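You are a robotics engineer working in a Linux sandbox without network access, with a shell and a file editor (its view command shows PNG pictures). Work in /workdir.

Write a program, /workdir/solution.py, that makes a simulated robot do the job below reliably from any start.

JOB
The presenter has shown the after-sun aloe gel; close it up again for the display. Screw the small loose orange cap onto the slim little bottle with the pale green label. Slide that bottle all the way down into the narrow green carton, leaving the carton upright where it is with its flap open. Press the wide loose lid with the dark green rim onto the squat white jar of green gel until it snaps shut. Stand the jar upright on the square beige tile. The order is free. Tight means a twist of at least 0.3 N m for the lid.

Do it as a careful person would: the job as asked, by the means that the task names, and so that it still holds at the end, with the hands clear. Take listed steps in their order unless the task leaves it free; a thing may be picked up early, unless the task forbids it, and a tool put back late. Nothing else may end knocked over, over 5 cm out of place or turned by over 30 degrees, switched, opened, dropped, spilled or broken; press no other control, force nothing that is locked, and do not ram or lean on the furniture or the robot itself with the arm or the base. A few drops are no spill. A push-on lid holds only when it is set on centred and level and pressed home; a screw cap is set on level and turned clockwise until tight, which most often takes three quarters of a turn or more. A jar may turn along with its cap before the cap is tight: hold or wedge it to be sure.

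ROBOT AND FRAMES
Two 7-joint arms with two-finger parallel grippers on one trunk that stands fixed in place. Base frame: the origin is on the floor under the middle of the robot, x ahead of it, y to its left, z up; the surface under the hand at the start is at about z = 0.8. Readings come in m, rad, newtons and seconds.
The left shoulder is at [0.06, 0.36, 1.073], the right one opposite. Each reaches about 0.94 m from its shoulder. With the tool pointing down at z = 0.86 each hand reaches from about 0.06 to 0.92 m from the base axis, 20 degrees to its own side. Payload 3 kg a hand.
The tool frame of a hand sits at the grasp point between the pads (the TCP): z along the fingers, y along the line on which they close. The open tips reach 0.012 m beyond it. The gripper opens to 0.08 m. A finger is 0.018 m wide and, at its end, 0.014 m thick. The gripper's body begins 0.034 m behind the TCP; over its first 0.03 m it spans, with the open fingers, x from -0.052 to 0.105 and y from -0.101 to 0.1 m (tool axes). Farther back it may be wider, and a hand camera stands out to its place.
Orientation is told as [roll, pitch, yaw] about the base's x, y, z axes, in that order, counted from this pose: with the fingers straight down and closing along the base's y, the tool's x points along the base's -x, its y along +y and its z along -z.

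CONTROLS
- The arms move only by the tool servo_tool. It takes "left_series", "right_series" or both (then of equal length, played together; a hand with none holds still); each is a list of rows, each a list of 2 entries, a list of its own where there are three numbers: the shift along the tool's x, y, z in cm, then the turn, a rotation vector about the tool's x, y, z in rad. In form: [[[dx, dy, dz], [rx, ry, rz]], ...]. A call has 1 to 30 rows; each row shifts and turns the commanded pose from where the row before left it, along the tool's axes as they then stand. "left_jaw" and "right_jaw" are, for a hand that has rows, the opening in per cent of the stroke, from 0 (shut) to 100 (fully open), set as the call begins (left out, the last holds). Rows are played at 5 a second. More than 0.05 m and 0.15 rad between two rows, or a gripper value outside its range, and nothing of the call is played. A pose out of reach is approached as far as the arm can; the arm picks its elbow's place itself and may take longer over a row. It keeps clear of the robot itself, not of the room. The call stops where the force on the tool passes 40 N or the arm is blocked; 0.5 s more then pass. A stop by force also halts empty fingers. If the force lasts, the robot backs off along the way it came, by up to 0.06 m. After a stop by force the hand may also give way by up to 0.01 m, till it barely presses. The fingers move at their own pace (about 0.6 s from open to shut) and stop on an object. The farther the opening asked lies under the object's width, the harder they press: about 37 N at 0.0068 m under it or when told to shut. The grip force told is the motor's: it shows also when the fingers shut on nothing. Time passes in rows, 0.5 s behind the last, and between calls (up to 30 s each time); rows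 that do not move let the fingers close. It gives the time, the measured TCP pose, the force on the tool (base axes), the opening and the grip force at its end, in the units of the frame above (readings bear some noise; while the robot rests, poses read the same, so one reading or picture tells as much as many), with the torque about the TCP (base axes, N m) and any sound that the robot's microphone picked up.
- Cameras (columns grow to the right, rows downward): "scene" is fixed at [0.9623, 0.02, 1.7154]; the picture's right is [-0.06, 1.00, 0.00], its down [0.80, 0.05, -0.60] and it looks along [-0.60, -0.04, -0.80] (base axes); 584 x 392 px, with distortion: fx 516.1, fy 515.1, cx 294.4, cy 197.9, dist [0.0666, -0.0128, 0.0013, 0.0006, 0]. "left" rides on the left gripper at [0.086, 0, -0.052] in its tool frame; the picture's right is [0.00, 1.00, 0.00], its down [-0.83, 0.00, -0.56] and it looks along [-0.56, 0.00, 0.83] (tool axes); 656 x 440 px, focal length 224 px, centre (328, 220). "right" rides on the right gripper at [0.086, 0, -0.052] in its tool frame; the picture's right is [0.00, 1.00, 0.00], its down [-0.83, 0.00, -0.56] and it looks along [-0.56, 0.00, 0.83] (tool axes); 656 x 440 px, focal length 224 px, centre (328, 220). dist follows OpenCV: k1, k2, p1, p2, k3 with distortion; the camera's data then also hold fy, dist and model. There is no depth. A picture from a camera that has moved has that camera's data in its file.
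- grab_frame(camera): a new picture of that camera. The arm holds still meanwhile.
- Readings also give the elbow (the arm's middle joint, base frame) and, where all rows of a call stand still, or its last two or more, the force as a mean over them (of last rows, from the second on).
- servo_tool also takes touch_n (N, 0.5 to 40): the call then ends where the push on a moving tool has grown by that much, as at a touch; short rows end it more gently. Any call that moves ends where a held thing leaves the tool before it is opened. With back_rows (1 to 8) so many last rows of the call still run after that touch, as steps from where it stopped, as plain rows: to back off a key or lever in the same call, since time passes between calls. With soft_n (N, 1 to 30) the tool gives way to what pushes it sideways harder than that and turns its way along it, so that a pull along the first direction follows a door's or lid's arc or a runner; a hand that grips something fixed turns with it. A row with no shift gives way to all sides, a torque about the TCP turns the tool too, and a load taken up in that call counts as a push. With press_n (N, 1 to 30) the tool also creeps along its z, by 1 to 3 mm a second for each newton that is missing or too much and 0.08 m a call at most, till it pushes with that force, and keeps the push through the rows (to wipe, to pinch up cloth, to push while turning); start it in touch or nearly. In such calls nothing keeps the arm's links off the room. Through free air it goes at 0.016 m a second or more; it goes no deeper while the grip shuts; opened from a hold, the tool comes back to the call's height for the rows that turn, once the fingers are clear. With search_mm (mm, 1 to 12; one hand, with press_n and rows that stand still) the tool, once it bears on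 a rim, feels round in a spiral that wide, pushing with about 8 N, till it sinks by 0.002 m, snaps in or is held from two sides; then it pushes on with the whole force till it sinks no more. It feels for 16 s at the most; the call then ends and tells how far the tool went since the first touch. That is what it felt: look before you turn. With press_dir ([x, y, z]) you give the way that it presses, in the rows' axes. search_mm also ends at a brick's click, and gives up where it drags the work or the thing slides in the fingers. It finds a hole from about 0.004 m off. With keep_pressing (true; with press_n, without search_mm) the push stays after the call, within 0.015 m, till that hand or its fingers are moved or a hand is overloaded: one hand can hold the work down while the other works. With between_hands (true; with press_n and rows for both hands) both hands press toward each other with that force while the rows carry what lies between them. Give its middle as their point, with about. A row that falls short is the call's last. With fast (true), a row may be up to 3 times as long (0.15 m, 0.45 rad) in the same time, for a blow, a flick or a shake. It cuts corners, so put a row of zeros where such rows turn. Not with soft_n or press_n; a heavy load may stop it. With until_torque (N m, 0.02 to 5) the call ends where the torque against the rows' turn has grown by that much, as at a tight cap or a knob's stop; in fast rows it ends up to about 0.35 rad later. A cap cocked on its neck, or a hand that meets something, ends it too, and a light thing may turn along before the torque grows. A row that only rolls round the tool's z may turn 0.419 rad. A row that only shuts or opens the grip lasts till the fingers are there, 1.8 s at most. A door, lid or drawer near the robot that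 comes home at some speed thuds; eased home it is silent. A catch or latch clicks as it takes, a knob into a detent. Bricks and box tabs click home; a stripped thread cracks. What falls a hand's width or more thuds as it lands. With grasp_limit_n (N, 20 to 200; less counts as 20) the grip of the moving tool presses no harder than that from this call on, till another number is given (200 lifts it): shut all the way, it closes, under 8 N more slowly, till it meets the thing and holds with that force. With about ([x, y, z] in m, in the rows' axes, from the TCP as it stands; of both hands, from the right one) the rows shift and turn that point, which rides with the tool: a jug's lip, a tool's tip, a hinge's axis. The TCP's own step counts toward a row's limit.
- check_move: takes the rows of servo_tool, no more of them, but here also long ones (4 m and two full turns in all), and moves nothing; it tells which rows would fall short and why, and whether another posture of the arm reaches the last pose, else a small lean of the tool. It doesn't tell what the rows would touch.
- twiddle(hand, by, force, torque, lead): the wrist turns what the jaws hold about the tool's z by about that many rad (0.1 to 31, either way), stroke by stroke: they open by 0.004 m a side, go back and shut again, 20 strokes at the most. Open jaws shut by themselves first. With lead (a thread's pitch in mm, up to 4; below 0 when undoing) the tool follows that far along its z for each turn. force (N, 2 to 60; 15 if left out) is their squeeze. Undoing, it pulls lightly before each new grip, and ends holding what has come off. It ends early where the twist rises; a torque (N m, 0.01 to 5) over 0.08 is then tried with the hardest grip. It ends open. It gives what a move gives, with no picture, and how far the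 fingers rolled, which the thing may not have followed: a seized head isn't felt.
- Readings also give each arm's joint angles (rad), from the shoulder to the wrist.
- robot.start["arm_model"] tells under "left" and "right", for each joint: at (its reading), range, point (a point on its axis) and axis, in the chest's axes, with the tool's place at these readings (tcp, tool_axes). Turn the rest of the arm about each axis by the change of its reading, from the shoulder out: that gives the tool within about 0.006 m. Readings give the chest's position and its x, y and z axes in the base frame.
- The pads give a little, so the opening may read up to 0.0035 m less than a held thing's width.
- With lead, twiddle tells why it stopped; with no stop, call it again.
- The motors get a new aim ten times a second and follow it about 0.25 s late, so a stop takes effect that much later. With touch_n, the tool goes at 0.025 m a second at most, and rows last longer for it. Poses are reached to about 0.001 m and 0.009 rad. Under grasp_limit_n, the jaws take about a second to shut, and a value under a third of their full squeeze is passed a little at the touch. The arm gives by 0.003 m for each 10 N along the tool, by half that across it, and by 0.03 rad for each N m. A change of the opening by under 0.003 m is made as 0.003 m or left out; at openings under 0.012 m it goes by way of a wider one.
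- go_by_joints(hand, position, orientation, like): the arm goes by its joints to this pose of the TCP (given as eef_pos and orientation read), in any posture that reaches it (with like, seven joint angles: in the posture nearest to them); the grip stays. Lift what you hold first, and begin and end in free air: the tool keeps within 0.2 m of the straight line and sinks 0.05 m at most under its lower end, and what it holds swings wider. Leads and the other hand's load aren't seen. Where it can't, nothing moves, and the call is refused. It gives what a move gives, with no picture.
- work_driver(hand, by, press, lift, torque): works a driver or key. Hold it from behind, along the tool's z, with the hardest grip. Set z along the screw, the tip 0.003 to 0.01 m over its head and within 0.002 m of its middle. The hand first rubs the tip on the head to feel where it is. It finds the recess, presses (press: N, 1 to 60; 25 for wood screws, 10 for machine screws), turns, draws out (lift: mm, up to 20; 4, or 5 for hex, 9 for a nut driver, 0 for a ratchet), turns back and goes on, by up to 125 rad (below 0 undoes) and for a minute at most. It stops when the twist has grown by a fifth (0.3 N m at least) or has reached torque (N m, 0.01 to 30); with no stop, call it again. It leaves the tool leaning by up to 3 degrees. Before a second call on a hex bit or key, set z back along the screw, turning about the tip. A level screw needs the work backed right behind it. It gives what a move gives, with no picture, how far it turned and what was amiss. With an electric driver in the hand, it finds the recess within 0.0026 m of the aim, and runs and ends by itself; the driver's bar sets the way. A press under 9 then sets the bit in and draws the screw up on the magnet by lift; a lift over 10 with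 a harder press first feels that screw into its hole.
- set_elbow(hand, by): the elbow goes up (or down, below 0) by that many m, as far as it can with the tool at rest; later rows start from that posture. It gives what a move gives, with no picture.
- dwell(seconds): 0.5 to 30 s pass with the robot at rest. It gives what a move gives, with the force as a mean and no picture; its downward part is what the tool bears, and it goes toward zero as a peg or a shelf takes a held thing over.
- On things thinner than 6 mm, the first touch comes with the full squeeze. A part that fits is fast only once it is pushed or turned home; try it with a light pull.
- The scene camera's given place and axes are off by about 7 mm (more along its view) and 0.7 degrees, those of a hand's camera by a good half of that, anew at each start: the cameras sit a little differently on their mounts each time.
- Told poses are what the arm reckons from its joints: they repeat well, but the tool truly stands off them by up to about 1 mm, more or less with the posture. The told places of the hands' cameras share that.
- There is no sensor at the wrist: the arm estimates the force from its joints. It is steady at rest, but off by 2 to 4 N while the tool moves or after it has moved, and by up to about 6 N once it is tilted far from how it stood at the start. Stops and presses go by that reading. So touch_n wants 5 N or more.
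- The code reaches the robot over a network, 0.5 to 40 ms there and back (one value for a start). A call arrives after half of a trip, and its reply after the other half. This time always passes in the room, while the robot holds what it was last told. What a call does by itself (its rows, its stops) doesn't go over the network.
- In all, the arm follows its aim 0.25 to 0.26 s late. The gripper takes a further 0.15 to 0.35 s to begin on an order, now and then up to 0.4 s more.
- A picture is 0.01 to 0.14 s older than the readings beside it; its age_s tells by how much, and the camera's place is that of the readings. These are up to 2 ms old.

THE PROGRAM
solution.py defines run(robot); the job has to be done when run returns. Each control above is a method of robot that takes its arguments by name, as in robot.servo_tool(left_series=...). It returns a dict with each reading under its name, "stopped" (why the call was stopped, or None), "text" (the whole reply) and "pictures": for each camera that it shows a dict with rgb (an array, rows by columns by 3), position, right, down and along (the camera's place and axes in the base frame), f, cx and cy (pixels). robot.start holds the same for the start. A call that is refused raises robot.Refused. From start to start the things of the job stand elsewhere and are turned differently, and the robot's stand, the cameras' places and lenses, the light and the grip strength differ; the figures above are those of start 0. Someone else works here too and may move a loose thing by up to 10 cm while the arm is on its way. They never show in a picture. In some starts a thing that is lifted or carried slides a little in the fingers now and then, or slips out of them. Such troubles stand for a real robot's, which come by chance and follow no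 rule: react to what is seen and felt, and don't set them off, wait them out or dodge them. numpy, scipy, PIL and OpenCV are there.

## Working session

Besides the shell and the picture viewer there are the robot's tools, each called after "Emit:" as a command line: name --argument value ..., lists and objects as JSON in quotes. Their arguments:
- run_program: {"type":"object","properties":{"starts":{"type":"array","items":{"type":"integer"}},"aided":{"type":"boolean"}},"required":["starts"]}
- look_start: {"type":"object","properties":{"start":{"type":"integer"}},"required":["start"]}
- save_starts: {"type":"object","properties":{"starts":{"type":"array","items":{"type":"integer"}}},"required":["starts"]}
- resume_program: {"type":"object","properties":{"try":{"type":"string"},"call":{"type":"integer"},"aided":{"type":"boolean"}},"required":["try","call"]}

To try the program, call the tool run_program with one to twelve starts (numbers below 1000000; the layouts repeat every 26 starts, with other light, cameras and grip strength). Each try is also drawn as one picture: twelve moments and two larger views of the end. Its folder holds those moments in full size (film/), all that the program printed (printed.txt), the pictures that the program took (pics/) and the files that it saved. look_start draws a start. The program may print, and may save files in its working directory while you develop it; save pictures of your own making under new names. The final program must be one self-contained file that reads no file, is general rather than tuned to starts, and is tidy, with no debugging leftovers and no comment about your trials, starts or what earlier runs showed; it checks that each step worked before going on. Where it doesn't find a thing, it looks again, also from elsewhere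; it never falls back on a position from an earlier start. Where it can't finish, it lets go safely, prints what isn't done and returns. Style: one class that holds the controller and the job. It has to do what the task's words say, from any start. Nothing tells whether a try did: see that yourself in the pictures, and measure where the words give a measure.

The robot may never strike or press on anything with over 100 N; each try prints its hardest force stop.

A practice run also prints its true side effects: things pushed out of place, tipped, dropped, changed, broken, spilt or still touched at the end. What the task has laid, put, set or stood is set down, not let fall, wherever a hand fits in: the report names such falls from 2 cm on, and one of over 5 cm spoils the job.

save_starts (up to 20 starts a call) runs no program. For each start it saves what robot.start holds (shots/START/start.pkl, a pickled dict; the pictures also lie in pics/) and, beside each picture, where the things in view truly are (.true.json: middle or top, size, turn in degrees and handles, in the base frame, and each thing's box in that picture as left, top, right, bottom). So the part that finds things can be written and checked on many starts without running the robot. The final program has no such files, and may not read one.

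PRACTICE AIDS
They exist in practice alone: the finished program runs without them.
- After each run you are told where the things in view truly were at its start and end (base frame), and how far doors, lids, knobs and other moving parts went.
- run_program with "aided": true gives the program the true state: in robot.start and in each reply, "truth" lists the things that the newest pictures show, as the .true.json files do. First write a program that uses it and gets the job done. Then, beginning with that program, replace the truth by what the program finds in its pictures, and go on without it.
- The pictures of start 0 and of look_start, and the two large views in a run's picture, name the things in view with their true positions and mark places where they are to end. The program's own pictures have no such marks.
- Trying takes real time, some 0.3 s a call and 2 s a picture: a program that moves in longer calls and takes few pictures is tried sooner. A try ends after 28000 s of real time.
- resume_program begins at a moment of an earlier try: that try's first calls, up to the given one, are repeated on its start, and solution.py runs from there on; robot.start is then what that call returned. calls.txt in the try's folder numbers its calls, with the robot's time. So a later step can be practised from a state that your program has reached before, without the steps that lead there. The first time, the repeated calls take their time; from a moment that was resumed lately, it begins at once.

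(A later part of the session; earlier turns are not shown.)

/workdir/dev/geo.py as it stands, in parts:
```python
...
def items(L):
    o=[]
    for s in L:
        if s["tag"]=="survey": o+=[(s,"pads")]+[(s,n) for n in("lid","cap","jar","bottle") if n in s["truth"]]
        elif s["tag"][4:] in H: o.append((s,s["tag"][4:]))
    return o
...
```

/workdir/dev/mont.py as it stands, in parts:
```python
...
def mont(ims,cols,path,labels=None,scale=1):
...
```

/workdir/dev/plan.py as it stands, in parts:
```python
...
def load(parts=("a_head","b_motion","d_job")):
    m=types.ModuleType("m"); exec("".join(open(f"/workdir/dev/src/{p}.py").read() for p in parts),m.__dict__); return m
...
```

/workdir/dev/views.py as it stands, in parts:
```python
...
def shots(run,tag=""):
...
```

```bash
cd /workdir/dev && cat common.py views.py geo.py geo2.py col.py mont.py; ls /workdir /workdir/runs
```

```text
import json, pickle, numpy as np
def truth(s, root='/workdir/shots'):
    out={}
    for cam in ('scene','left','right'):
        for t in json.load(open(f'{root}/{s}/pics/000_{cam}.true.json'))['things']:
            n=t['name']
            if n=='lid': n='cap' if t['size'][0]<0.04 else 'lid'
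            if n=='gel carton' and 'top' in t: n='carton floor'
            out.setdefault(n,t)
    return out
def start(s, root='/workdir/shots'):
    return pickle.load(open(f'{root}/{s}/start.pkl','rb'))
import sys, json, cv2, glob, numpy as np
from mont import mont
def pic(path):
    p=json.load(open(path[:-4]+".json"))
    for k in ("position","right","down","along"): p[k]=np.array(p[k])
    p["rgb"]=cv2.imread(path)[:,:,::-1].copy()
    return p
def shots(run,tag=""):
    out=[]; files=sorted(f for f in glob.glob(run+"/pics/*.png") if not f.split("/")[-1].startswith("000"))
    S=json.load(open(run+"/shots.json"))
    assert len(S)==len(files),(run,len(S),len(files))
    for s,f in zip(S,files):
        if s["tag"].startswith(tag):
            s["pic"]=pic(f); s["run"]=run; s["file"]=f; out.append(s)
    return out
import glob, pickle, numpy as np, cv2
from scipy.spatial.transform import Rotation as R
from scipy.optimize import least_squares
from scipy.ndimage import map_coordinates
from views import *
DOWN=np.diag([-1.,1,-1])
def axes(p): return R.from_euler("xyz",p[3:]).as_matrix()@DOWN
CH={"orange":(1,0,-1),"green":(-1,2,-1),"dark":(-.5,-.3,-.2),"white":(.5,.3,.2)}
def circ(r,z,n=36):
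    a=np.linspace(0,2*np.pi,n,endpoint=False); return np.c_[r*np.cos(a),r*np.sin(a),np.full(n,z)]
def box(x0,x1,y0,y1,z0,z1): return np.array([[x,y,z] for x in(x0,x1) for y in(y0,y1) for z in(z0,z1)])
G0=dict(px1=.009,px0=-.009,py1=.0095,py0=0.,pz0=-.0045,pz1=.0105,cr=.0116,cz0=0.,cz1=.0155,mr=.0078,mz=.122,kr=.0115,kz0=.104,kz1=.107,br=.015,bz0=.024,bz1=.082,lr=.035,lz0=0.,lz1=.008,wr=.026,wz=.009,jr=.0305,jz=.049,ox=.018,oy=.021,oz=.136)
def parts(n,g,gap=.08):
    if n=="pads": return [("dark",box(g["px0"],g["px1"],s*(gap/2+g["py0"]),s*(gap/2+g["py1"]),g["pz0"],g["pz1"])) for s in(-1,1)]
    if n=="cap": return [("orange",np.vstack([circ(g["cr"],g["cz0"]),circ(g["cr"],g["cz1"])]))]
    if n=="bottle": return [("dark",circ(g["mr"],g["mz"])),("orange",np.vstack([circ(g["kr"],g["kz0"]),circ(g["kr"],g["kz1"])])),("green",np.vstack([circ(g["br"],g["bz0"]),circ(g["br"],g["bz1"])]))]
    if n=="lid": return [("dark",np.vstack([circ(g["lr"],g["lz0"]),circ(g["lr"],g["lz1"])])),("white",circ(g["wr"],g["wz"]))]
    if n=="jar": return [("dark",circ(g["jr"],g["jz"]))]
    if n=="carton": return [("dark",box(-g["ox"],g["ox"],-g["oy"],g["oy"],g["oz"],g["oz"]))]
H=dict(cap=.016,bottle=.122,lid=.0095,jar=.049,carton=.136)
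M0=np.array([[0,-.8269,-.5623],[1,0,0],[0,-.5623,.8269]]);C0=np.array([.0864,0,-.0521])
def camera(s,m,mode):
    if mode=="tool": P=np.array(s["pose"]);A=axes(P);pos=P[:3]+A@C0;ax=A@M0
    else: p=s["pic"];pos=p["position"];ax=np.c_[p["right"],p["down"],p["along"]]
    return pos+ax@M0.T@m[:3],ax@R.from_rotvec(m[3:]).as_matrix()
def toolcam(m): return C0+m[:3],M0@R.from_rotvec(m[3:]).as_matrix()
def proj(cam,X):
    l=(X-cam[0])@cam[1]; return 224.5*l[...,:2]/np.maximum(l[...,2:],1e-3)+[327.5,219.5]
def world(s,n,X):
    if n=="pads": return X
    t=s["truth"][n]; yaw=np.radians(t["yaw"]+90)
    return R.from_euler("z",yaw).apply(X)+[t["centre"][0],t["centre"][1],.8]
def contour(px):
    h=cv2.convexHull(px.astype(np.float32),returnPoints=False,clockwise=False)[:,0]; out=[]
    for a,b in zip(h,np.roll(h,-1)):
        d=px[b]-px[a];L=np.linalg.norm(d)
        if L<.3: continue
        k=max(1,int(L/3))
        for t in (np.arange(k)+.5)/k: out.append((a,b,t,d[1]/L,-d[0]/L))
    o=np.array(out); return o[:,0].astype(int),o[:,1].astype(int),o[:,2:3],o[:,3:]
def edges(s,col,p,nrm,rad):
    ch=s["sm"]@np.array(CH[col],np.float32); st=np.arange(-rad-1,rad+1.1,.5)
    q=p[:,None]+st[None,:,None]*nrm[:,None]
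    pr=map_coordinates(ch,[q[...,1],q[...,0]],order=1,mode="nearest")
    g=pr[:,:-2]-pr[:,2:]; st=st[1:-1]
    k=np.clip(np.argmax(g*np.exp(-.5*(st/rad)**2),1),2,len(st)-3); i=np.arange(len(p))[:,None]
    w=np.maximum(g[i,k[:,None]+np.arange(-2,3)],0)**2+1e-6
    return (w*st[k[:,None]+np.arange(-2,3)]).sum(1)/w.sum(1),g[i[:,0],k]
def measure(s,n,g,m,mode,rad):
    cam=toolcam(m) if n=="pads" else camera(s,m,mode); out=[]
    for j,(col,X) in enumerate(parts(n,g,s["opening"])):
        W=world(s,n,X);a,b,t,nrm=contour(proj(cam,W));p=proj(cam,W[a]*(1-t)+W[b]*t)
        off,st=edges(s,col,p,nrm,rad)
        ok=(st>8)&(p[:,0]>5)&(p[:,0]<650)&(p[:,1]>5)&(p[:,1]<(435 if n=="pads" else 262))
        if n=="jar":
            c=W.mean(0); r=(W[a]-c)[:,:2]; v=(cam[0]-c)[:2]; ok&=(r@v)/np.linalg.norm(r,axis=1)/np.linalg.norm(v)>.3
        if n=="pads": ok&=(nrm[:,0]*(2*j-1)>-.3)
        if ok.sum()>3: out.append((s,n,j,a[ok],b[ok],t[ok],nrm[ok],((p*nrm).sum(1)+off)[ok],np.minimum(st[ok]/20,1)))
    return out
def resid(e,g,m,mode):
    s,n,j,a,b,t,nrm,tg,w=e; cam=toolcam(m) if n=="pads" else camera(s,m,mode)
    W=world(s,n,parts(n,g,s["opening"])[j][1]); return ((proj(cam,W[a]*(1-t)+W[b]*t)*nrm).sum(1)-tg)*w
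def coarse(S,g):
    best=None; X=[];N=[]
    for col,P in parts("pads",g):
        a,b,t,nrm=contour(proj(toolcam(np.zeros(6)),P)); X.append(P[a]*(1-t)+P[b]*t);N.append(nrm)
    X=np.vstack(X);N=np.vstack(N); T=np.mgrid[-12:12.1,-12:12.1,-12:12.1].reshape(3,-1).T/1000
    p=proj(toolcam(np.zeros(6)),X[None]-T[:,None]); sc=0
    for s in S:
        ch=np.log(s["sm"].mean(2)+20); f=lambda q: map_coordinates(ch,[q[...,1],q[...,0]],order=0,mode="nearest")
        sc=sc+np.clip(f(p+2*N)-f(p-2*N),0,.6).mean(1)
    return np.r_[T[np.argmax(sc)],0,0,0]
def sets():
    out=[]
    for r in sorted(glob.glob("/workdir/runs/009*")+glob.glob("/workdir/runs/010*")):
        S=shots(r)
        for cam in("left","right"):
            L=[s for s in S if s["cam"]==cam and (s["tag"]=="survey" or s["tag"].startswith("pin"))]
            for s in L: s["sm"]=cv2.GaussianBlur(s["pic"]["rgb"],(0,0),.6); s["pic"].pop("rgb")
            out.append((r,cam,L))
    return out
def items(L):
    o=[]
    for s in L:
        if s["tag"]=="survey": o+=[(s,"pads")]+[(s,n) for n in("lid","cap","jar","bottle") if n in s["truth"]]
        elif s["tag"][4:] in H: o.append((s,s["tag"][4:]))
    return o
if __name__=="__main__":
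    import sys
    D=sets(); g=dict(G0); Ms=[coarse([s for s in L if s["tag"]=="survey"],g) for _,_,L in D]
    mode="tool"
    for it in range(7):
        rad=(5,4,3,3,2.5,2.5,2.5)[it]; E=[]
        for k,(r,cam,L) in enumerate(D):
            es=[e for s,n in items(L) for e in measure(s,n,g,Ms[k],mode,rad)]; E.append(es)
        # joint gauss-newton with schur-free dense solve
        keys=list(g); nG=len(keys); N=nG+6*len(D); A=np.zeros((N,N)); B=np.zeros(N)
        for k,es in enumerate(E):
            f=lambda gg,m: np.concatenate([resid(e,gg,m,mode) for e in es])
            sc=np.concatenate([np.full(len(e[3]),min(1,np.sqrt(12/len(e[3])))) for e in es])
            r0=f(g,Ms[k]); w=sc/np.sqrt(1+(r0/1.0)**2)
            J=np.zeros((len(r0),nG+6))
            for i,key in enumerate(keys): J[:,i]=(f({**g,key:g[key]+1e-5},Ms[k])-r0)/1e-5
            for i in range(6): J[:,nG+i]=(f(g,Ms[k]+1e-5*np.eye(6)[i])-r0)/1e-5
            idx=np.r_[np.arange(nG),nG+6*k+np.arange(6)]; Jw=J*w[:,None]
            A[np.ix_(idx,idx)]+=Jw.T@Jw; B[idx]-=Jw.T@(r0*w)
        pr=np.r_[[.00001 if k in("cz0","lz0","mz","jz","oz","px1","py0") else .001 for k in keys],np.tile([.003]*3+[.007]*3,len(D))]
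        x=np.r_[[g[k]-G0[k] for k in keys],np.concatenate(Ms)]
        d=np.linalg.solve(A+np.diag(pr**-2),B-x/pr**2)
        for i,key in enumerate(keys): g[key]+=d[i]
        Ms=[m+d[nG+6*k:nG+6*k+6] for k,m in enumerate(Ms)]
        print(it,{k:round(v*1000,2) for k,v in g.items()} if it in(3,6) else "")
    print("mount mean",(np.mean(Ms,0)*1000).round(2),"sd",(np.std(Ms,0)*1000).round(2))
    for mode in("tool","cam"):
        res={}
        for k,es in enumerate(E):
            m=least_squares(lambda m:np.r_[np.concatenate([resid(e,g,m,mode) for e in es]),m/np.r_[[.003]*3,[.007]*3]],Ms[k],loss="soft_l1",x_scale=.001).x
            for e in es: res.setdefault((e[0]["tag"][:3],e[1],e[2]),[]).append(np.median(np.abs(resid(e,g,m,mode))))
        print(mode,{k:round(np.mean(v),2) for k,v in sorted(res.items())})
    pickle.dump((g,{(r,cam):m for (r,cam,L),m in zip(D,Ms)}),open("cal.pkl","wb"))
from geo import *
g,Ms=pickle.load(open("cal.pkl","rb")); D=sets(); ims=[]
def draw(s,n,m,z=4,w=110):
    cam=toolcam(m) if n=="pads" else camera(s,m,"tool")
    P=[proj(cam,world(s,n,X)) for c,X in parts(n,g,s["opening"])]
    c=P[0].mean(0).astype(int)-w//2
    im=cv2.resize(cv2.getRectSubPix(s["sm"],(w,w),tuple(c+(w-1)/2)),None,fx=z,fy=z,interpolation=cv2.INTER_CUBIC)
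    for p in P: cv2.polylines(im,[(cv2.convexHull(((p-c+.5)*z-.5).astype(np.float32))*8).astype(np.int32)],True,(255,0,0),1,cv2.LINE_AA,3)
    return im
for r,cam,L in D[8:14]:
    m=Ms[r,cam]; ims.append(draw(L[0],"pads",m))
for n,z,w in(("jar",4,110),("lid",3,146)):
    ims+=[draw(s,n,Ms[r,cam],z,w) for r,cam,L in D[8:] for s in L if s["tag"]=="pin "+n][:3]
mont(ims,4,"v/a.png")
err={}
for r,cam,L in D:
    S=[s for s in L if s["tag"]=="survey"]; m=coarse(S,g)
    for rad in(4,2.5):
        es=[e for s in S for e in measure(s,"pads",g,m,"tool",rad)]
        m=least_squares(lambda m:np.r_[np.concatenate([resid(e,g,m,"tool") for e in es]),m/np.r_[[.003]*3,[.004]*3]*2],m,loss="cauchy",x_scale=.001).x
    for s,n in items(L):
        if n=="pads": continue
        s0=s["truth"][n]["centre"][:]; x=np.array(s0[:2])
        for rad in(4,2.5):
            s["truth"][n]["centre"][:2]=x; es=measure(s,n,g,m,"tool",rad)
            if not es: break
            def f(x): s["truth"][n]["centre"][:2]=x; return np.concatenate([resid(e,g,m,"tool") for e in es])
            x=least_squares(f,x,loss="cauchy",x_scale=.001).x
        s["truth"][n]["centre"]=s0
        err.setdefault((s["tag"][:3],n),[]).append((axes(np.array(s["pose"])*[1,1,1,0,0,1]).T@np.r_[x-s0[:2],0])[:2]*1000)
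for k,v in sorted(err.items()): v=np.array(v); print(k,len(v),"mean",v.mean(0).round(2),"sd",v.std(0).round(2),"max",np.abs(v).max(0).round(1))
from geo import *
g,Ms=pickle.load(open("cal.pkl","rb"))
def feats(rgb):
    l=np.log(cv2.GaussianBlur(rgb,(0,0),.8).astype(np.float32)+12)
    f=np.dstack([l[...,0]-l[...,1],l[...,2]-l[...,1],l[...,1]])
    s=f[:280:4,::4].reshape(-1,3); ok=(s[:,0]>.05)&(s[:,0]<.35)&(s[:,1]<0)&(s[:,1]>-.35)&(s[:,2]>4.4)
    ref=np.median(s[ok],0); return f-ref,ref,ok.mean()
def side(r,z0,z1): P=np.vstack([circ(r,z,16) for z in np.linspace(z0,z1,3)]); return P,P*[1,1,0]/r
def top(r0,r1,z): P=np.vstack([circ(r,z,8) for r in np.linspace(r0,r1,2)]); return P,np.tile([0,0,1.],(len(P),1))
def quad(x0,x1,y0,y1,z): P=np.array([[x,y,z] for x in np.linspace(x0,x1,4) for y in np.linspace(y0,y1,4)]); return P,np.tile([0,0,1.],(len(P),1))
def walls(z0,z1):
    P=np.array([[s*.02,t*.016,z] for s in(-1,1) for t in(-1,0,1) for z in np.linspace(z0,z1,3)]+[[t*.014,s*.023,z] for s in(-1,1) for t in(-1,0,1) for z in np.linspace(z0,z1,3)])
    return P,np.array([[s,0,0] for s in(-1,1) for k in range(9)]+[[0,s,0] for s in(-1,1) for k in range(9)],float)
PARTS={("cap","side"):side(.012,.004,.012),("cap","top"):top(.002,.007,.016),("bottle","foot"):side(.015,.006,.018),("bottle","label"):side(.015,.03,.075),("bottle","neck"):side(.015,.087,.095),("bottle","mouth"):top(.001,.003,.122),
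("lid","ring"):top(.0305,.0315,.009),("lid","disc"):top(.005,.02,.008),("jar","wall"):side(.031,.012,.04),("jar","gel"):top(.004,.012,.04),
("carton","wall"):walls(.03,.125),("carton","base"):walls(.003,.008),("carton","flap"):quad(.026,.05,-.016,.016,.14),("carton","hole"):quad(-.012,.012,-.015,.015,.136),
("tile","face"):quad(-.035,.035,-.035,.035,.012),("tile","sx+"):quad(.046,.056,-.05,.05,.012),("tile","sx-"):quad(-.056,-.046,-.05,.05,.012),("tile","sy+"):quad(-.04,.04,.046,.056,.012),("tile","sy-"):quad(-.04,.04,-.056,-.046,.012),("tile","around"):(circ(.1,0,24),np.tile([0,0,1.],(24,1)))}
out={};refs=[]
for r in sorted(glob.glob("/workdir/runs/009*")+glob.glob("/workdir/runs/010*")):
    for s in shots(r):
        if not(s["tag"]=="survey" or s["tag"].startswith("pin")): continue
        F,ref,fr=feats(s["pic"]["rgb"]); refs.append(np.r_[ref,fr]); cam=camera(s,Ms[r,s["cam"]],"tool")
        for (n,k),(P,N) in PARTS.items():
            if n not in s["truth"] or (s["tag"]!="survey" and s["tag"]!="pin "+n): continue
            W=world(s,n,P); Nw=world(s,n,P+N)-W; v=cam[0]-W; v/=np.linalg.norm(v,axis=1)[:,None]; p=proj(cam,W)
            ok=((Nw*v).sum(1)>.3)&(p[:,0]>2)&(p[:,0]<653)&(p[:,1]>2)&(p[:,1]<270); p=np.round(p[ok]).astype(int)
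            if ok.sum()>2: out.setdefault((n,k),[]).append(F[p[:,1],p[:,0]])
print(np.percentile(refs,[0,5,50,95,100],axis=0).round(2))
for k,v in out.items():
    a=np.vstack(v); m=np.array([np.median(x,0) for x in v]); print(k,len(a),*[n+str(np.percentile(a[:,i],[10,50,90]).round(2))+str(np.percentile(m[:,i],[3,97]).round(2)) for i,n in enumerate("uvL")])
im=np.full((800,1600,3),255,np.uint8)
for j,(k,v) in enumerate(out.items()):
    if k[1] in("sx+","sx-","sy-","sy+") and np.median(np.vstack(v)[:,1])<0: continue
    c=tuple(int(x) for x in cv2.cvtColor(np.uint8([[[j*47%180,255,230-90*(j%2)]]]),cv2.COLOR_HSV2BGR)[0,0])
    for x in v:
        u,w,L=np.median(x,0); cv2.circle(im,(int(520+u*600),int(200-w*600)),2,c,-1); cv2.circle(im,(int(1320+u*600),int(150-L*350)),2,c,-1)
    cv2.putText(im," ".join(k),(5,420+j*18),0,.55,c,2)
cv2.imwrite("v/a.png",im)
import cv2, numpy as np
def mont(ims,cols,path,labels=None,scale=1):
    h=max(i.shape[0] for i in ims); w=max(i.shape[1] for i in ims); out=[]
    for k,i in enumerate(ims):
        if i.ndim==2: i=np.dstack([i]*3)
        o=np.zeros((h,w,3),np.uint8); o[:i.shape[0],:i.shape[1]]=np.clip(i[:,:,::-1],0,255)
        if scale!=1: o=cv2.resize(o,None,fx=scale,fy=scale,interpolation=cv2.INTER_AREA if scale<1 else cv2.INTER_CUBIC)
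        cv2.putText(o,str(labels[k] if labels else k),(4,16),0,0.5,(0,0,255),1); out.append(o)
    while len(out)%cols: out.append(out[0]*0)
    cv2.imwrite(path,np.vstack([np.hstack(out[i:i+cols]) for i in range(0,len(out),cols)]))
/workdir:
__pycache__
dev
pics
runs
shots
solution.py
start0

/workdir/runs:
003_start0
004_start0
005_start5
006_start5
007_start5
008_start0
008_start1
008_start2
008_start3
008_start4
008_start6
008_start7
008_start8
009_start0
009_start1
009_start10
009_start11
009_start2
009_start4
009_start8
009_start9
010_start1052
010_start1053
010_start1054
010_start1055
010_start1056
010_start1057
010_start1058
010_start1059
010_start1060
010_start1061
```

```bash
cd /workdir/dev && cat > t1.py <<'E'
from views import *
ims=[];lab=[]
for r in ("010_start1057","010_start1058"):
    for s in shots("/workdir/runs/"+r,"survey"): ims.append(s["pic"]["rgb"]); lab.append(r[-4:]+s["cam"])
mont(ims[:6],2,"v/a.png",lab)
E
python t1.py; cat /workdir/runs/010_start1057/shots.json | python -c "
import json,sys
S=json.load(sys.stdin); print([ (s['tag'],s['cam']) for s in S]); 
for k,v in S[3]['truth'].items(): print(k,v)"
```

```text
[('survey', 'left'), ('survey', 'left'), ('survey', 'right'), ('survey', 'right'), ('pin cap', 'left'), ('pin bottle', 'left'), ('pin bottle', 'left'), ('pin bottle', 'left'), ('held cap', 'left'), ('held capped bottle', 'left'), ('look', 'right'), ('held capped bottle', 'left'), ('look', 'right'), ('held capped bottle', 'left'), ('fail', 'left'), ('fail', 'right'), ('fail', 'scene')]
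bottle {'name': 'aloe gel bottle', 'centre': [0.571, 0.298, 0.861], 'size': [0.03, 0.03, 0.122], 'yaw': 33.0, 'tilt': 0, 'foot_top_z': [0.8, 0.922]}
jar {'name': 'aloe gel jar', 'centre': [0.468, 0.026, 0.825], 'size': [0.064, 0.064, 0.049], 'yaw': -135.0, 'tilt': 0, 'foot_top_z': [0.8, 0.849]}
tile {'name': 'swatch tile', 'centre': [0.468, -0.302, 0.806], 'size': [0.12, 0.12, 0.012], 'yaw': 174.0, 'tilt': 0, 'foot_top_z': [0.8, 0.812]}
gel carton lid {'name': 'gel carton lid', 'centre': [0.388, 0.14, 0.94], 'handles': [[0.377, 0.124, 0.944]], 'moves': 'turns', 'axis': [0.84, -0.55, 0.0], 'pivot': [0.399, 0.157, 0.937], 'now': 170.0, 'shut_open': [0.0, 170.0]}
gel carton tuck flap {'name': 'gel carton tuck flap', 'centre': [0.378, 0.126, 0.95], 'moves': 'turns', 'axis': [0.84, -0.55, 0.0], 'pivot': [0.379, 0.127, 0.944], 'now': 19.5, 'shut_open': [0.0, 80.0]}
carton {'name': 'gel carton', 'centre': [0.41, 0.174, 0.868], 'size': [0.046, 0.04, 0.136], 'yaw': 147.0, 'tilt': 0, 'foot_top_z': [0.8, 0.936]}
cap {'name': 'lid', 'centre': [0.48, 0.28, 0.808], 'size': [0.024, 0.024, 0.016], 'yaw': -90.0, 'tilt': 0, 'foot_top_z': [0.8, 0.816]}
lid {'name': 'lid', 'centre': [0.65, -0.04, 0.805], 'size': [0.072, 0.072, 0.01], 'yaw': -90.0, 'tilt': 0, 'foot_top_z': [0.8, 0.809]}
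pink shuttlecock {'name': 'pink shuttlecock', 'centre': [0.768, -0.116, 0.821], 'size': [0.053, 0.053, 0.094], 'yaw': -41.0, 'tilt': 83, 'foot_top_z': [0.783, 0.858]}
blue shuttlecock {'name': 'blue shuttlecock', 'centre': [0.755, -0.218, 0.821], 'size': [0.053, 0.053, 0.094], 'yaw': 25.0, 'tilt': 83, 'foot_top_z': [0.783, 0.858]}
face mask box lid {'name': 'face mask box lid', 'centre': [1.004, -0.055, 1.005], 'handles': [[0.984, -0.055, 1.005]], 'moves': 'turns', 'axis': [-0.02, 1.0, 0.0], 'pivot': [1.024, -0.054, 1.005], 'now': -0.0, 'shut_open': [0.0, 170.0]}
face mask sachet {'name': 'face mask sachet', 'centre': [0.848, 0.01, 0.807], 'corners': [[0.943, 0.002, 0.801], [0.87, 0.103, 0.804], [0.753, 0.018, 0.801], [0.826, -0.083, 0.801]], 'top_z': 0.812}
diving mask {'name': 'diving mask', 'centre': [0.817, -0.386, 0.85], 'size': [0.168, 0.138, 0.101], 'yaw': -90.0, 'tilt': 0, 'foot_top_z': [0.8, 0.901]}
water mist bottle {'name': 'water mist bottle', 'centre': [0.58, -0.65, 0.912], 'size': [0.099, 0.052, 0.225], 'yaw': -90.0, 'tilt': 0, 'foot_top_z': [0.8, 1.025]}
blue badminton racket {'name': 'blue badminton racket', 'centre': [0.861, 0.334, 0.814], 'size': [0.451, 0.213, 0.026], 'yaw': 110.0, 'tilt': 3, 'foot_top_z': [0.795, 0.834]}
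snorkel {'name': 'snorkel', 'centre': [0.836, -0.396, 0.824], 'size': [0.44, 0.093, 0.062], 'yaw': -90.0, 'tilt': 0, 'foot_top_z': [0.793, 0.855]}
water mist bottle trigger {'name': 'water mist bottle trigger', 'centre': [0.58, -0.619, 0.98], 'handles': [[0.58, -0.613, 0.975]], 'moves': 'turns', 'axis': [-1.0, 0.0, 0.0], 'pivot': [0.58, -0.624, 1.003], 'now': -0.0, 'shut_open': [0.0, 20.0]}
```

View /workdir/dev/v/a.png

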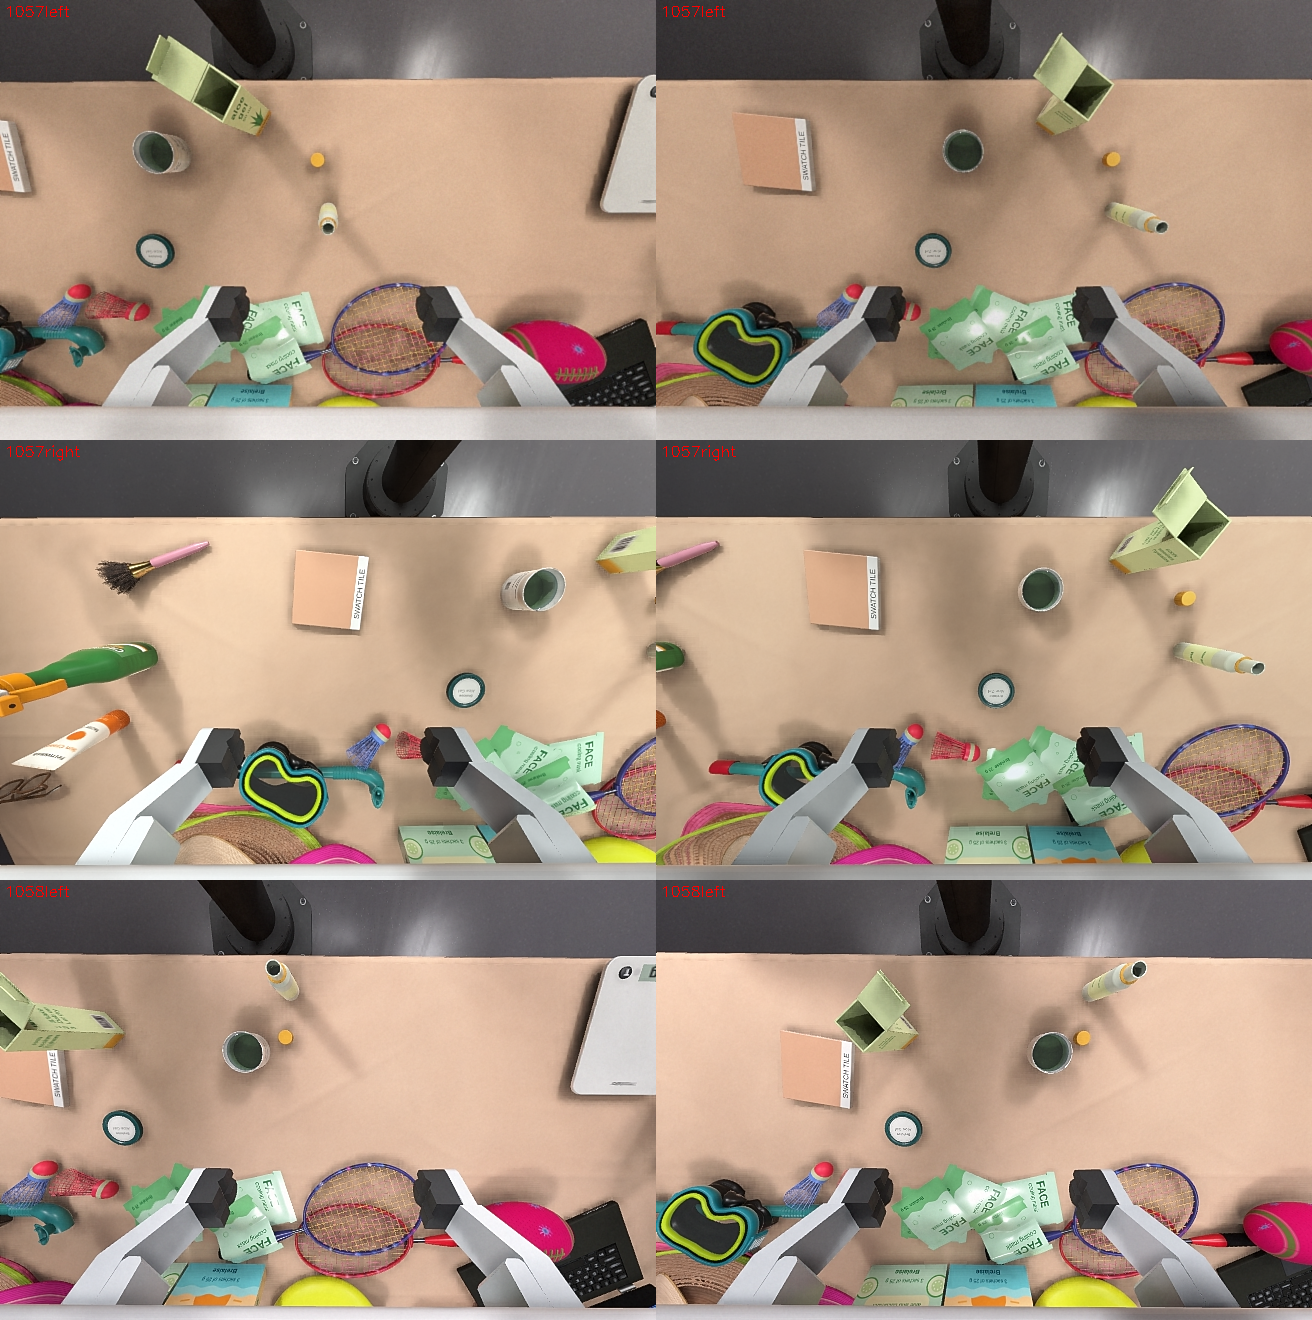

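```bash
cd /workdir/dev && cat > t1.py <<'E'
from views import *
ims=[];lab=[]
S=shots("/workdir/runs/010_start1054")
print([(i,s["tag"],s["cam"]) for i,s in enumerate(S)])
for i,s in enumerate(S):
    if s["tag"]!="survey" and not (s["tag"]=="look" and s["cam"]=="right" and i<13): ims.append(s["pic"]["rgb"][60:400,148:508]); lab.append(f"{i} {s['tag']}")
mont(ims,5,"v/a.png",lab)
E
python t1.py
```

```text
[(0, 'survey', 'left'), (1, 'survey', 'left'), (2, 'survey', 'right'), (3, 'survey', 'right'), (4, 'pin cap', 'left'), (5, 'pin bottle', 'left'), (6, 'pin bottle', 'left'), (7, 'pin bottle', 'left'), (8, 'held cap', 'left'), (9, 'held capped bottle', 'left'), (10, 'look', 'right'), (11, 'held capped bottle', 'left'), (12, 'look', 'right'), (13, 'held capped bottle', 'left'), (14, 'pin carton', 'left'), (15, 'held capped bottle', 'left'), (16, 'look', 'left'), (17, 'look', 'left'), (18, 'pin lid', 'left'), (19, 'pin jar', 'left'), (20, 'pin jar', 'left'), (21, 'held lid', 'left'), (22, 'pin tile', 'left'), (23, 'held shut jar', 'left'), (24, 'look', 'left')]
```

View /workdir/dev/v/a.png

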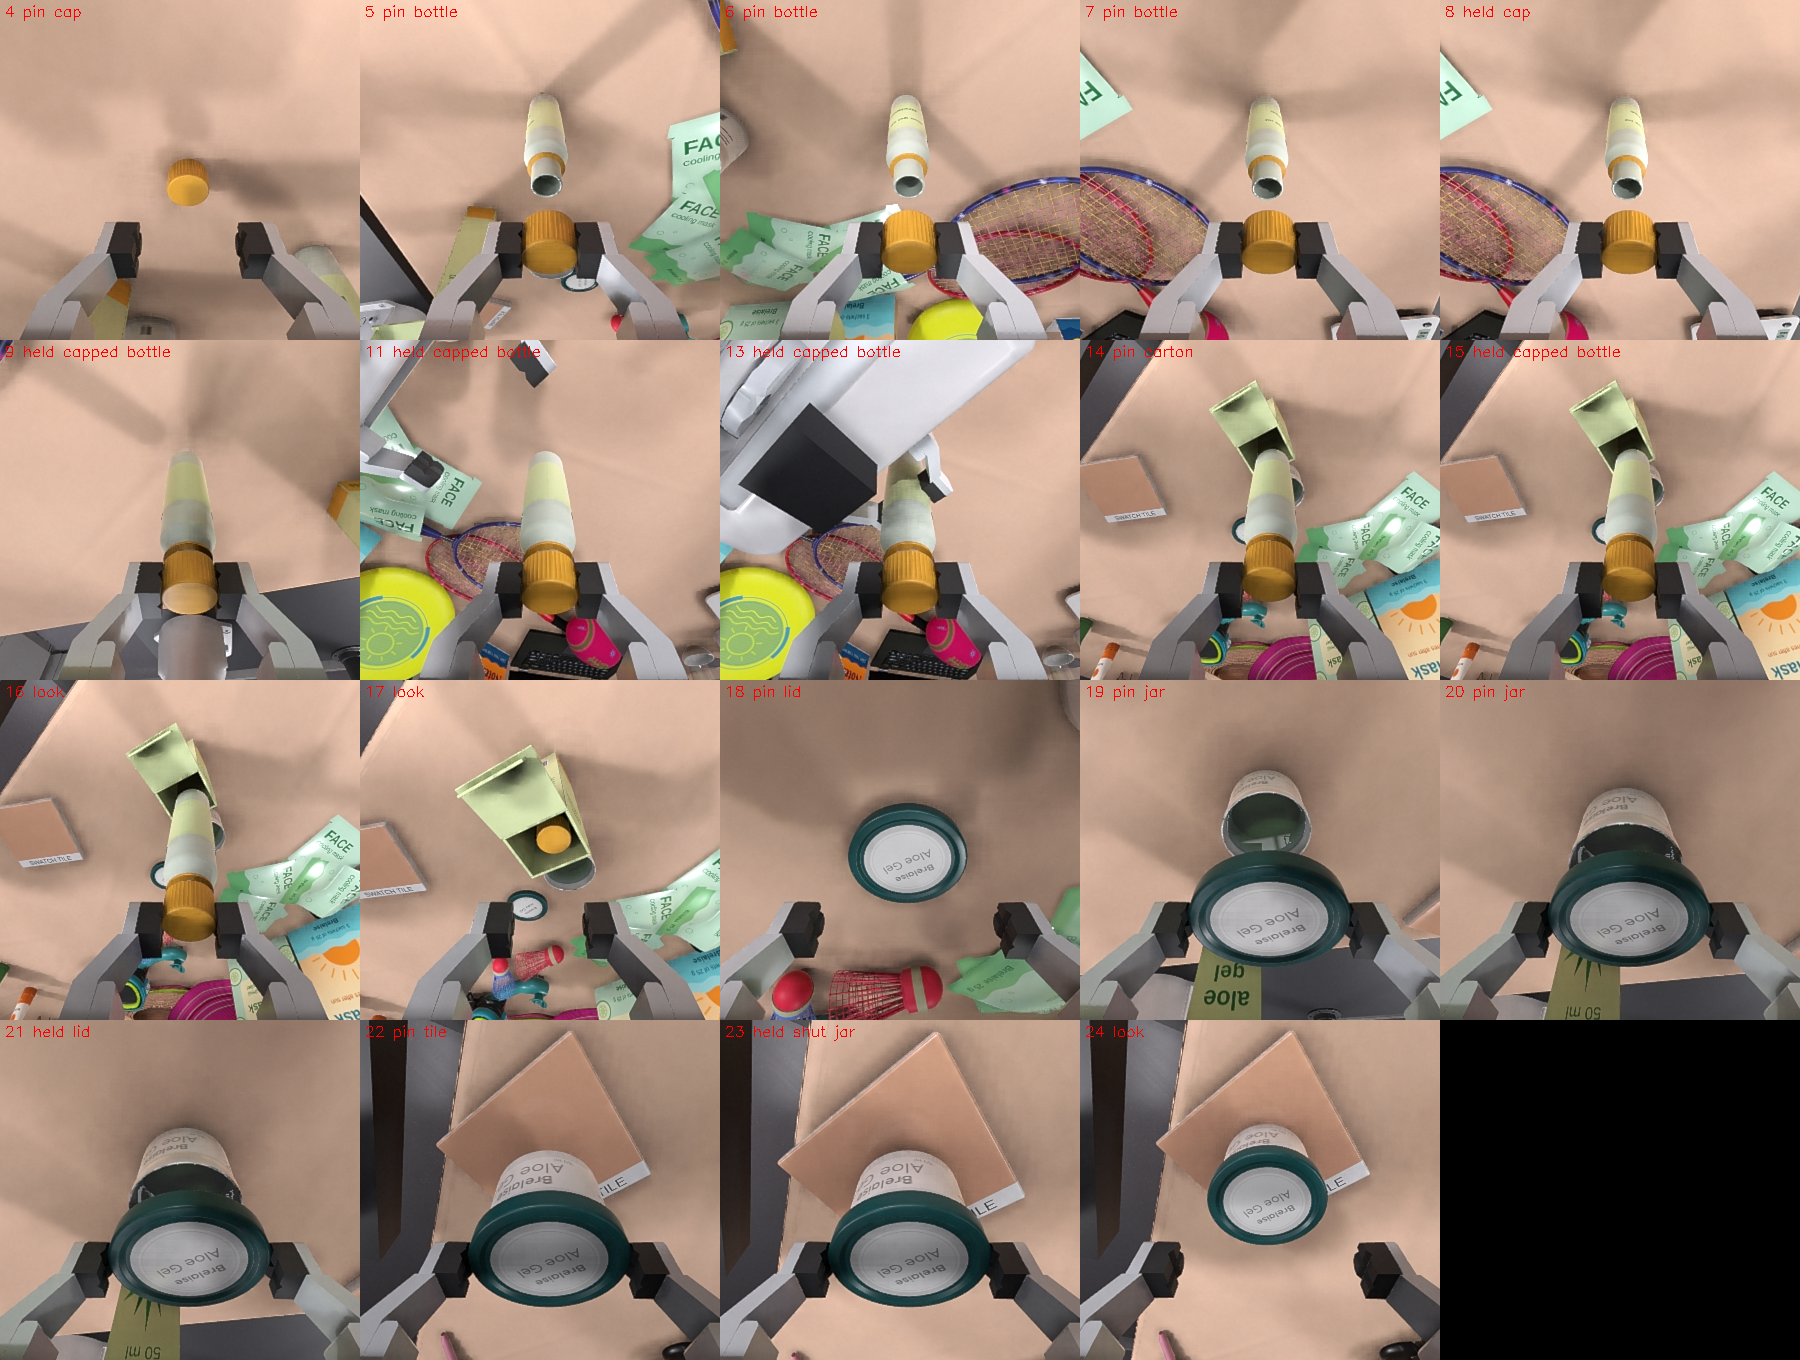

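```bash
cd /workdir/runs && for r in 009* 010*; do echo -n "$r: "; grep "# held" $r/out.txt | sed -e 's/  # held //' -e 's/capped bottle/CB/' -e 's/shut jar/SJ/' | tr -s ' ' | tr '\n' ';' | sed -e 's/0\.00/./g' -e 's/e-0/e-/g'; echo; done; grep -B6 -A3 "left the tool" 010_start1057/out.txt | cut -c1-330
```

```text
009_start0: bottle [ .09 -.09 -0.0597] 0;cap [ 0. -.03 -.56] 0;CB [-.01 -.04 -.53] 0;CB [-.05 .02 -.62] 0;CB [-.04 .02 -.52] 1;CB [ 0. .04 -0.0114] 0;lid [ .13 .05 -.73] 0;SJ [ .15 .11 -.79] 0;
009_start1: bottle [ .06 -.01 -0.0589] 0;cap [-.06 .11 -.62] 0;CB [-.16 .03 -.59] 0;CB [ .08 .12 -.63] 0;CB [ .08 .09 -.63] 0;CB [-.08 0. -0.0116] 1;lid [ .07 .03 -.77] 0;
009_start10: cap [ .01 .03 -.52] 0;CB [-.1 .02 -.52] 0;CB [-.02 .05 -.5 ] 0;CB [ .01 .04 -.51] 0;CB [-.23 .17 -0.0125] 1;lid [-.01 .03 -.98] 0;SJ [-.06 .05 -.98] 0;
009_start11: bottle [ .04 .03 -0.0639] 0;cap [ .09 -.07 -.63] 0;cap [ .04 0. -.49] 0;CB [-.05 .05 -.51] 1;CB [ .04 .05 -.51] 0;CB [ .04 .06 -.51] 2;CB [-.12 -.01 -0.0112] 1;
009_start2: cap [ .04 -.08 -0.01 ] 0;cap [-.12 -.06 -.58] 0;CB [ .06 -.06 -.49] 0;CB [-.05 -.02 -.59] 0;CB [-.11 -.03 -.5 ] 1;CB [-.12 -.08 -0.0112] 0;lid [ 0.0748 -0.1807 -0.1193] 0;
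009_start4: cap [ .04 .03 -.46] 0;CB [ 0. .04 -.5 ] 0;CB [ .07 .08 -.52] 0;CB [ 0. .06 -.43] 1;CB [ .06 -.01 -.99] 1;
009_start8: bottle [ .12 .06 -0.0599] 1;cap [ .01 .01 -.61] 0;CB [-.03 -.02 -.57] 0;CB [ 0. .07 -.56] 0;CB [-.03 .05 -.56] 0;CB [ 0. .16 -0.0118] 1;lid [ .12 .15 -.79] 0;
009_start9: bottle [ .01 -.09 -0.06 ] 0;cap [-.02 .07 -.46] 0;CB [-.04 .01 -.55] 0;CB [ .03 .08 -.48] 0;CB [ .03 .06 -.49] 0;CB [-.02 .01 -0.0102] 0;jar [ .09 .09 -0.0122] 0;lid [ .08 .08 -.77] 0;SJ [ .13 .05 -.77] 0;
010_start1052: cap [ 0. .03 -.57] 0;CB [ .05 .05 -.56] 0;CB [ .05 .02 -.56] 0;CB [ .04 0. -.57] 0;CB [ .04 -.11 -0.011 ] 0;lid [ .02 .05 -.88] 1;SJ [ .05 -.01 -.99] 1;
010_start1053: cap [ .02 -.02 -.51] 0;cap [-.07 -.12 -.63] 1;CB [ .13 -.05 -.59] 1;CB [-.04 -.07 -.56] 0;CB [-.05 -.09 -.57] 1;CB [ .02 .03 -0.0108] 1;jar [-.03 -.03 -.98] 0;lid [-.03 -.05 -.94] 0;SJ [-.06 0. -.95] 0;
010_start1054: cap [ 0. -.08 -.53] 0;CB [-.05 -.03 -.58] 1;CB [ .02 -.12 -.63] 0;CB [ .01 -.13 -.62] 0;CB [-.1 -.01 -0.0119] 3;lid [-.14 -.07 -.89] 0;SJ [-.07 -.11 -.83] 0;
010_start1055: cap [ 0. .02 -.59] 0;CB [ .07 -.07 -.51] 0;CB [-.04 -.05 -.55] 0;CB [-.02 -.03 -.53] 0;CB [ .07 -.08 -0.0107] 0;lid [-.06 0. -.81] 0;SJ [-.01 -.03 -.82] 0;
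010_start1056: cap [ .01 .05 -.57] 0;CB [-.06 0. -.53] 0;CB [ .06 .02 -.54] 0;CB [-.02 .01 -.54] 0;CB [ .02 -.09 -0.0106] 0;lid [ .07 -.05 -.9 ] 0;SJ [-.02 0. -.9 ] 0;
010_start1057: cap [ .01 -.03 -.61] 0;CB [ .05 .07 -.65] 0;CB [ .01 -.01 -.59] 0;CB [ .01 -.04 -.58] 0;
010_start1058: 
010_start1059: bottle [ 0. .05 -0.06 ] 0;cap [-.03 -.09 -.61] 0;CB [ .1 .03 -.68] 0;CB [-.07 .01 -.65] 0;CB [-.07 -.02 -.6 ] 0;CB [ .03 .12 -0.0124] 1;lid [ .04 -.11 -.85] 0;SJ [-.01 -.03 -.81] 0;
010_start1060: bottle [ .02 -.1 -0.063 ] 0;cap [ .01 .03 -.5 ] 1;CB [ .04 .02 -.54] 0;CB [ .1 .02 -.51] 1;CB [ .09 -.01 -.51] 1;CB [ .03 -.01 -0.0102] 0;lid [ .05 .09 -.95] 0;SJ [ .08 .06 -.9 ] 0;
010_start1061: cap [-.04 .02 -.49] 0;CB [-.03 -.01 -.55] 0;CB [-.03 -.01 -.46] 0;CB [-.03 -.01 -.46] 0;CB [ .02 .02 -0.0103] 0;lid [ .04 -.05 -.85] 1;SJ [-.03 -.01 -.79] 0;
51 t80 tighten_cap/move l [0.5998,0.1996,1.0429][-0.003,0.002,-0.037] F[0.6,-0.3,-1.2] Tz-0.11 o0.0438 g0.1   bottle[0.6,0.2,0.975]y-135t2 cap[0.6,0.201,1.031]y-97t2
52 t81 tighten_cap/jaws l [0.5999,0.1997,1.043][-0.001,0.002,-0.037] F[1.5,1.8,-0.7] Tz-0.08 o0.0227 g32.9   bottle[0.6,0.199,0.975]y-135t1 cap[0.6,0.2,1.031]y-97t1
53 t82 tighten_cap/jaws r [0.5996,0.2005,0.9658][0.007,-1.448,1.555] F[0.8,0.3,1.7] Tz0.15 o0.0797 g0.1   bottle[0.6,0.199,0.974]y-135t1
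54 t84 tighten_cap/move r [0.5992,0.0502,1.1607][0.019,-1.445,1.543] F[1.2,-0.9,0.4] Tz0.17 o0.0797 g0.1   bottle[0.6,0.198,0.974]y-135t1 cap[0.6,0.199,1.03]y-97t1
55 t89 park/move r [0.3271,-0.5596,1.1983][0.002,0.003,-0.007] F[-0.4,-0.9,-0.6] Tz-0.07 o0.0797 g0.0   
56 t90 park/move r [0.3294,-0.5596,1.1992][0.002,0.005,0.002] F[-0.1,0.9,0.1] Tz-0.05 o0.0797 g0.1   bottle[0.599,0.198,0.974]y-135t1 cap[0.599,0.199,1.03]y-97t1
57 t92 travel/move l [0.5163,0.1874,1.0853][-0.003,-0.004,0.199] F[0.1,-1.1,-0.6] Tz-0.04 o0.0 g25.6 stopped in row 6 (left hand): the held thing left the tool; the commanded pose is now the measured one thud,thud bottle[0.524,0.138,0.815]y158t90 cap[0.502,0.086,0.815]y-22t90
  # FAILED the capped bottle slipped out of the left hand
60 t94  l [0.5163,0.1874,1.0854][-0.003,-0.002,0.197] F[0.6,-1.3,-0.6] Tz-0.07 o0.0 g25.1   
```

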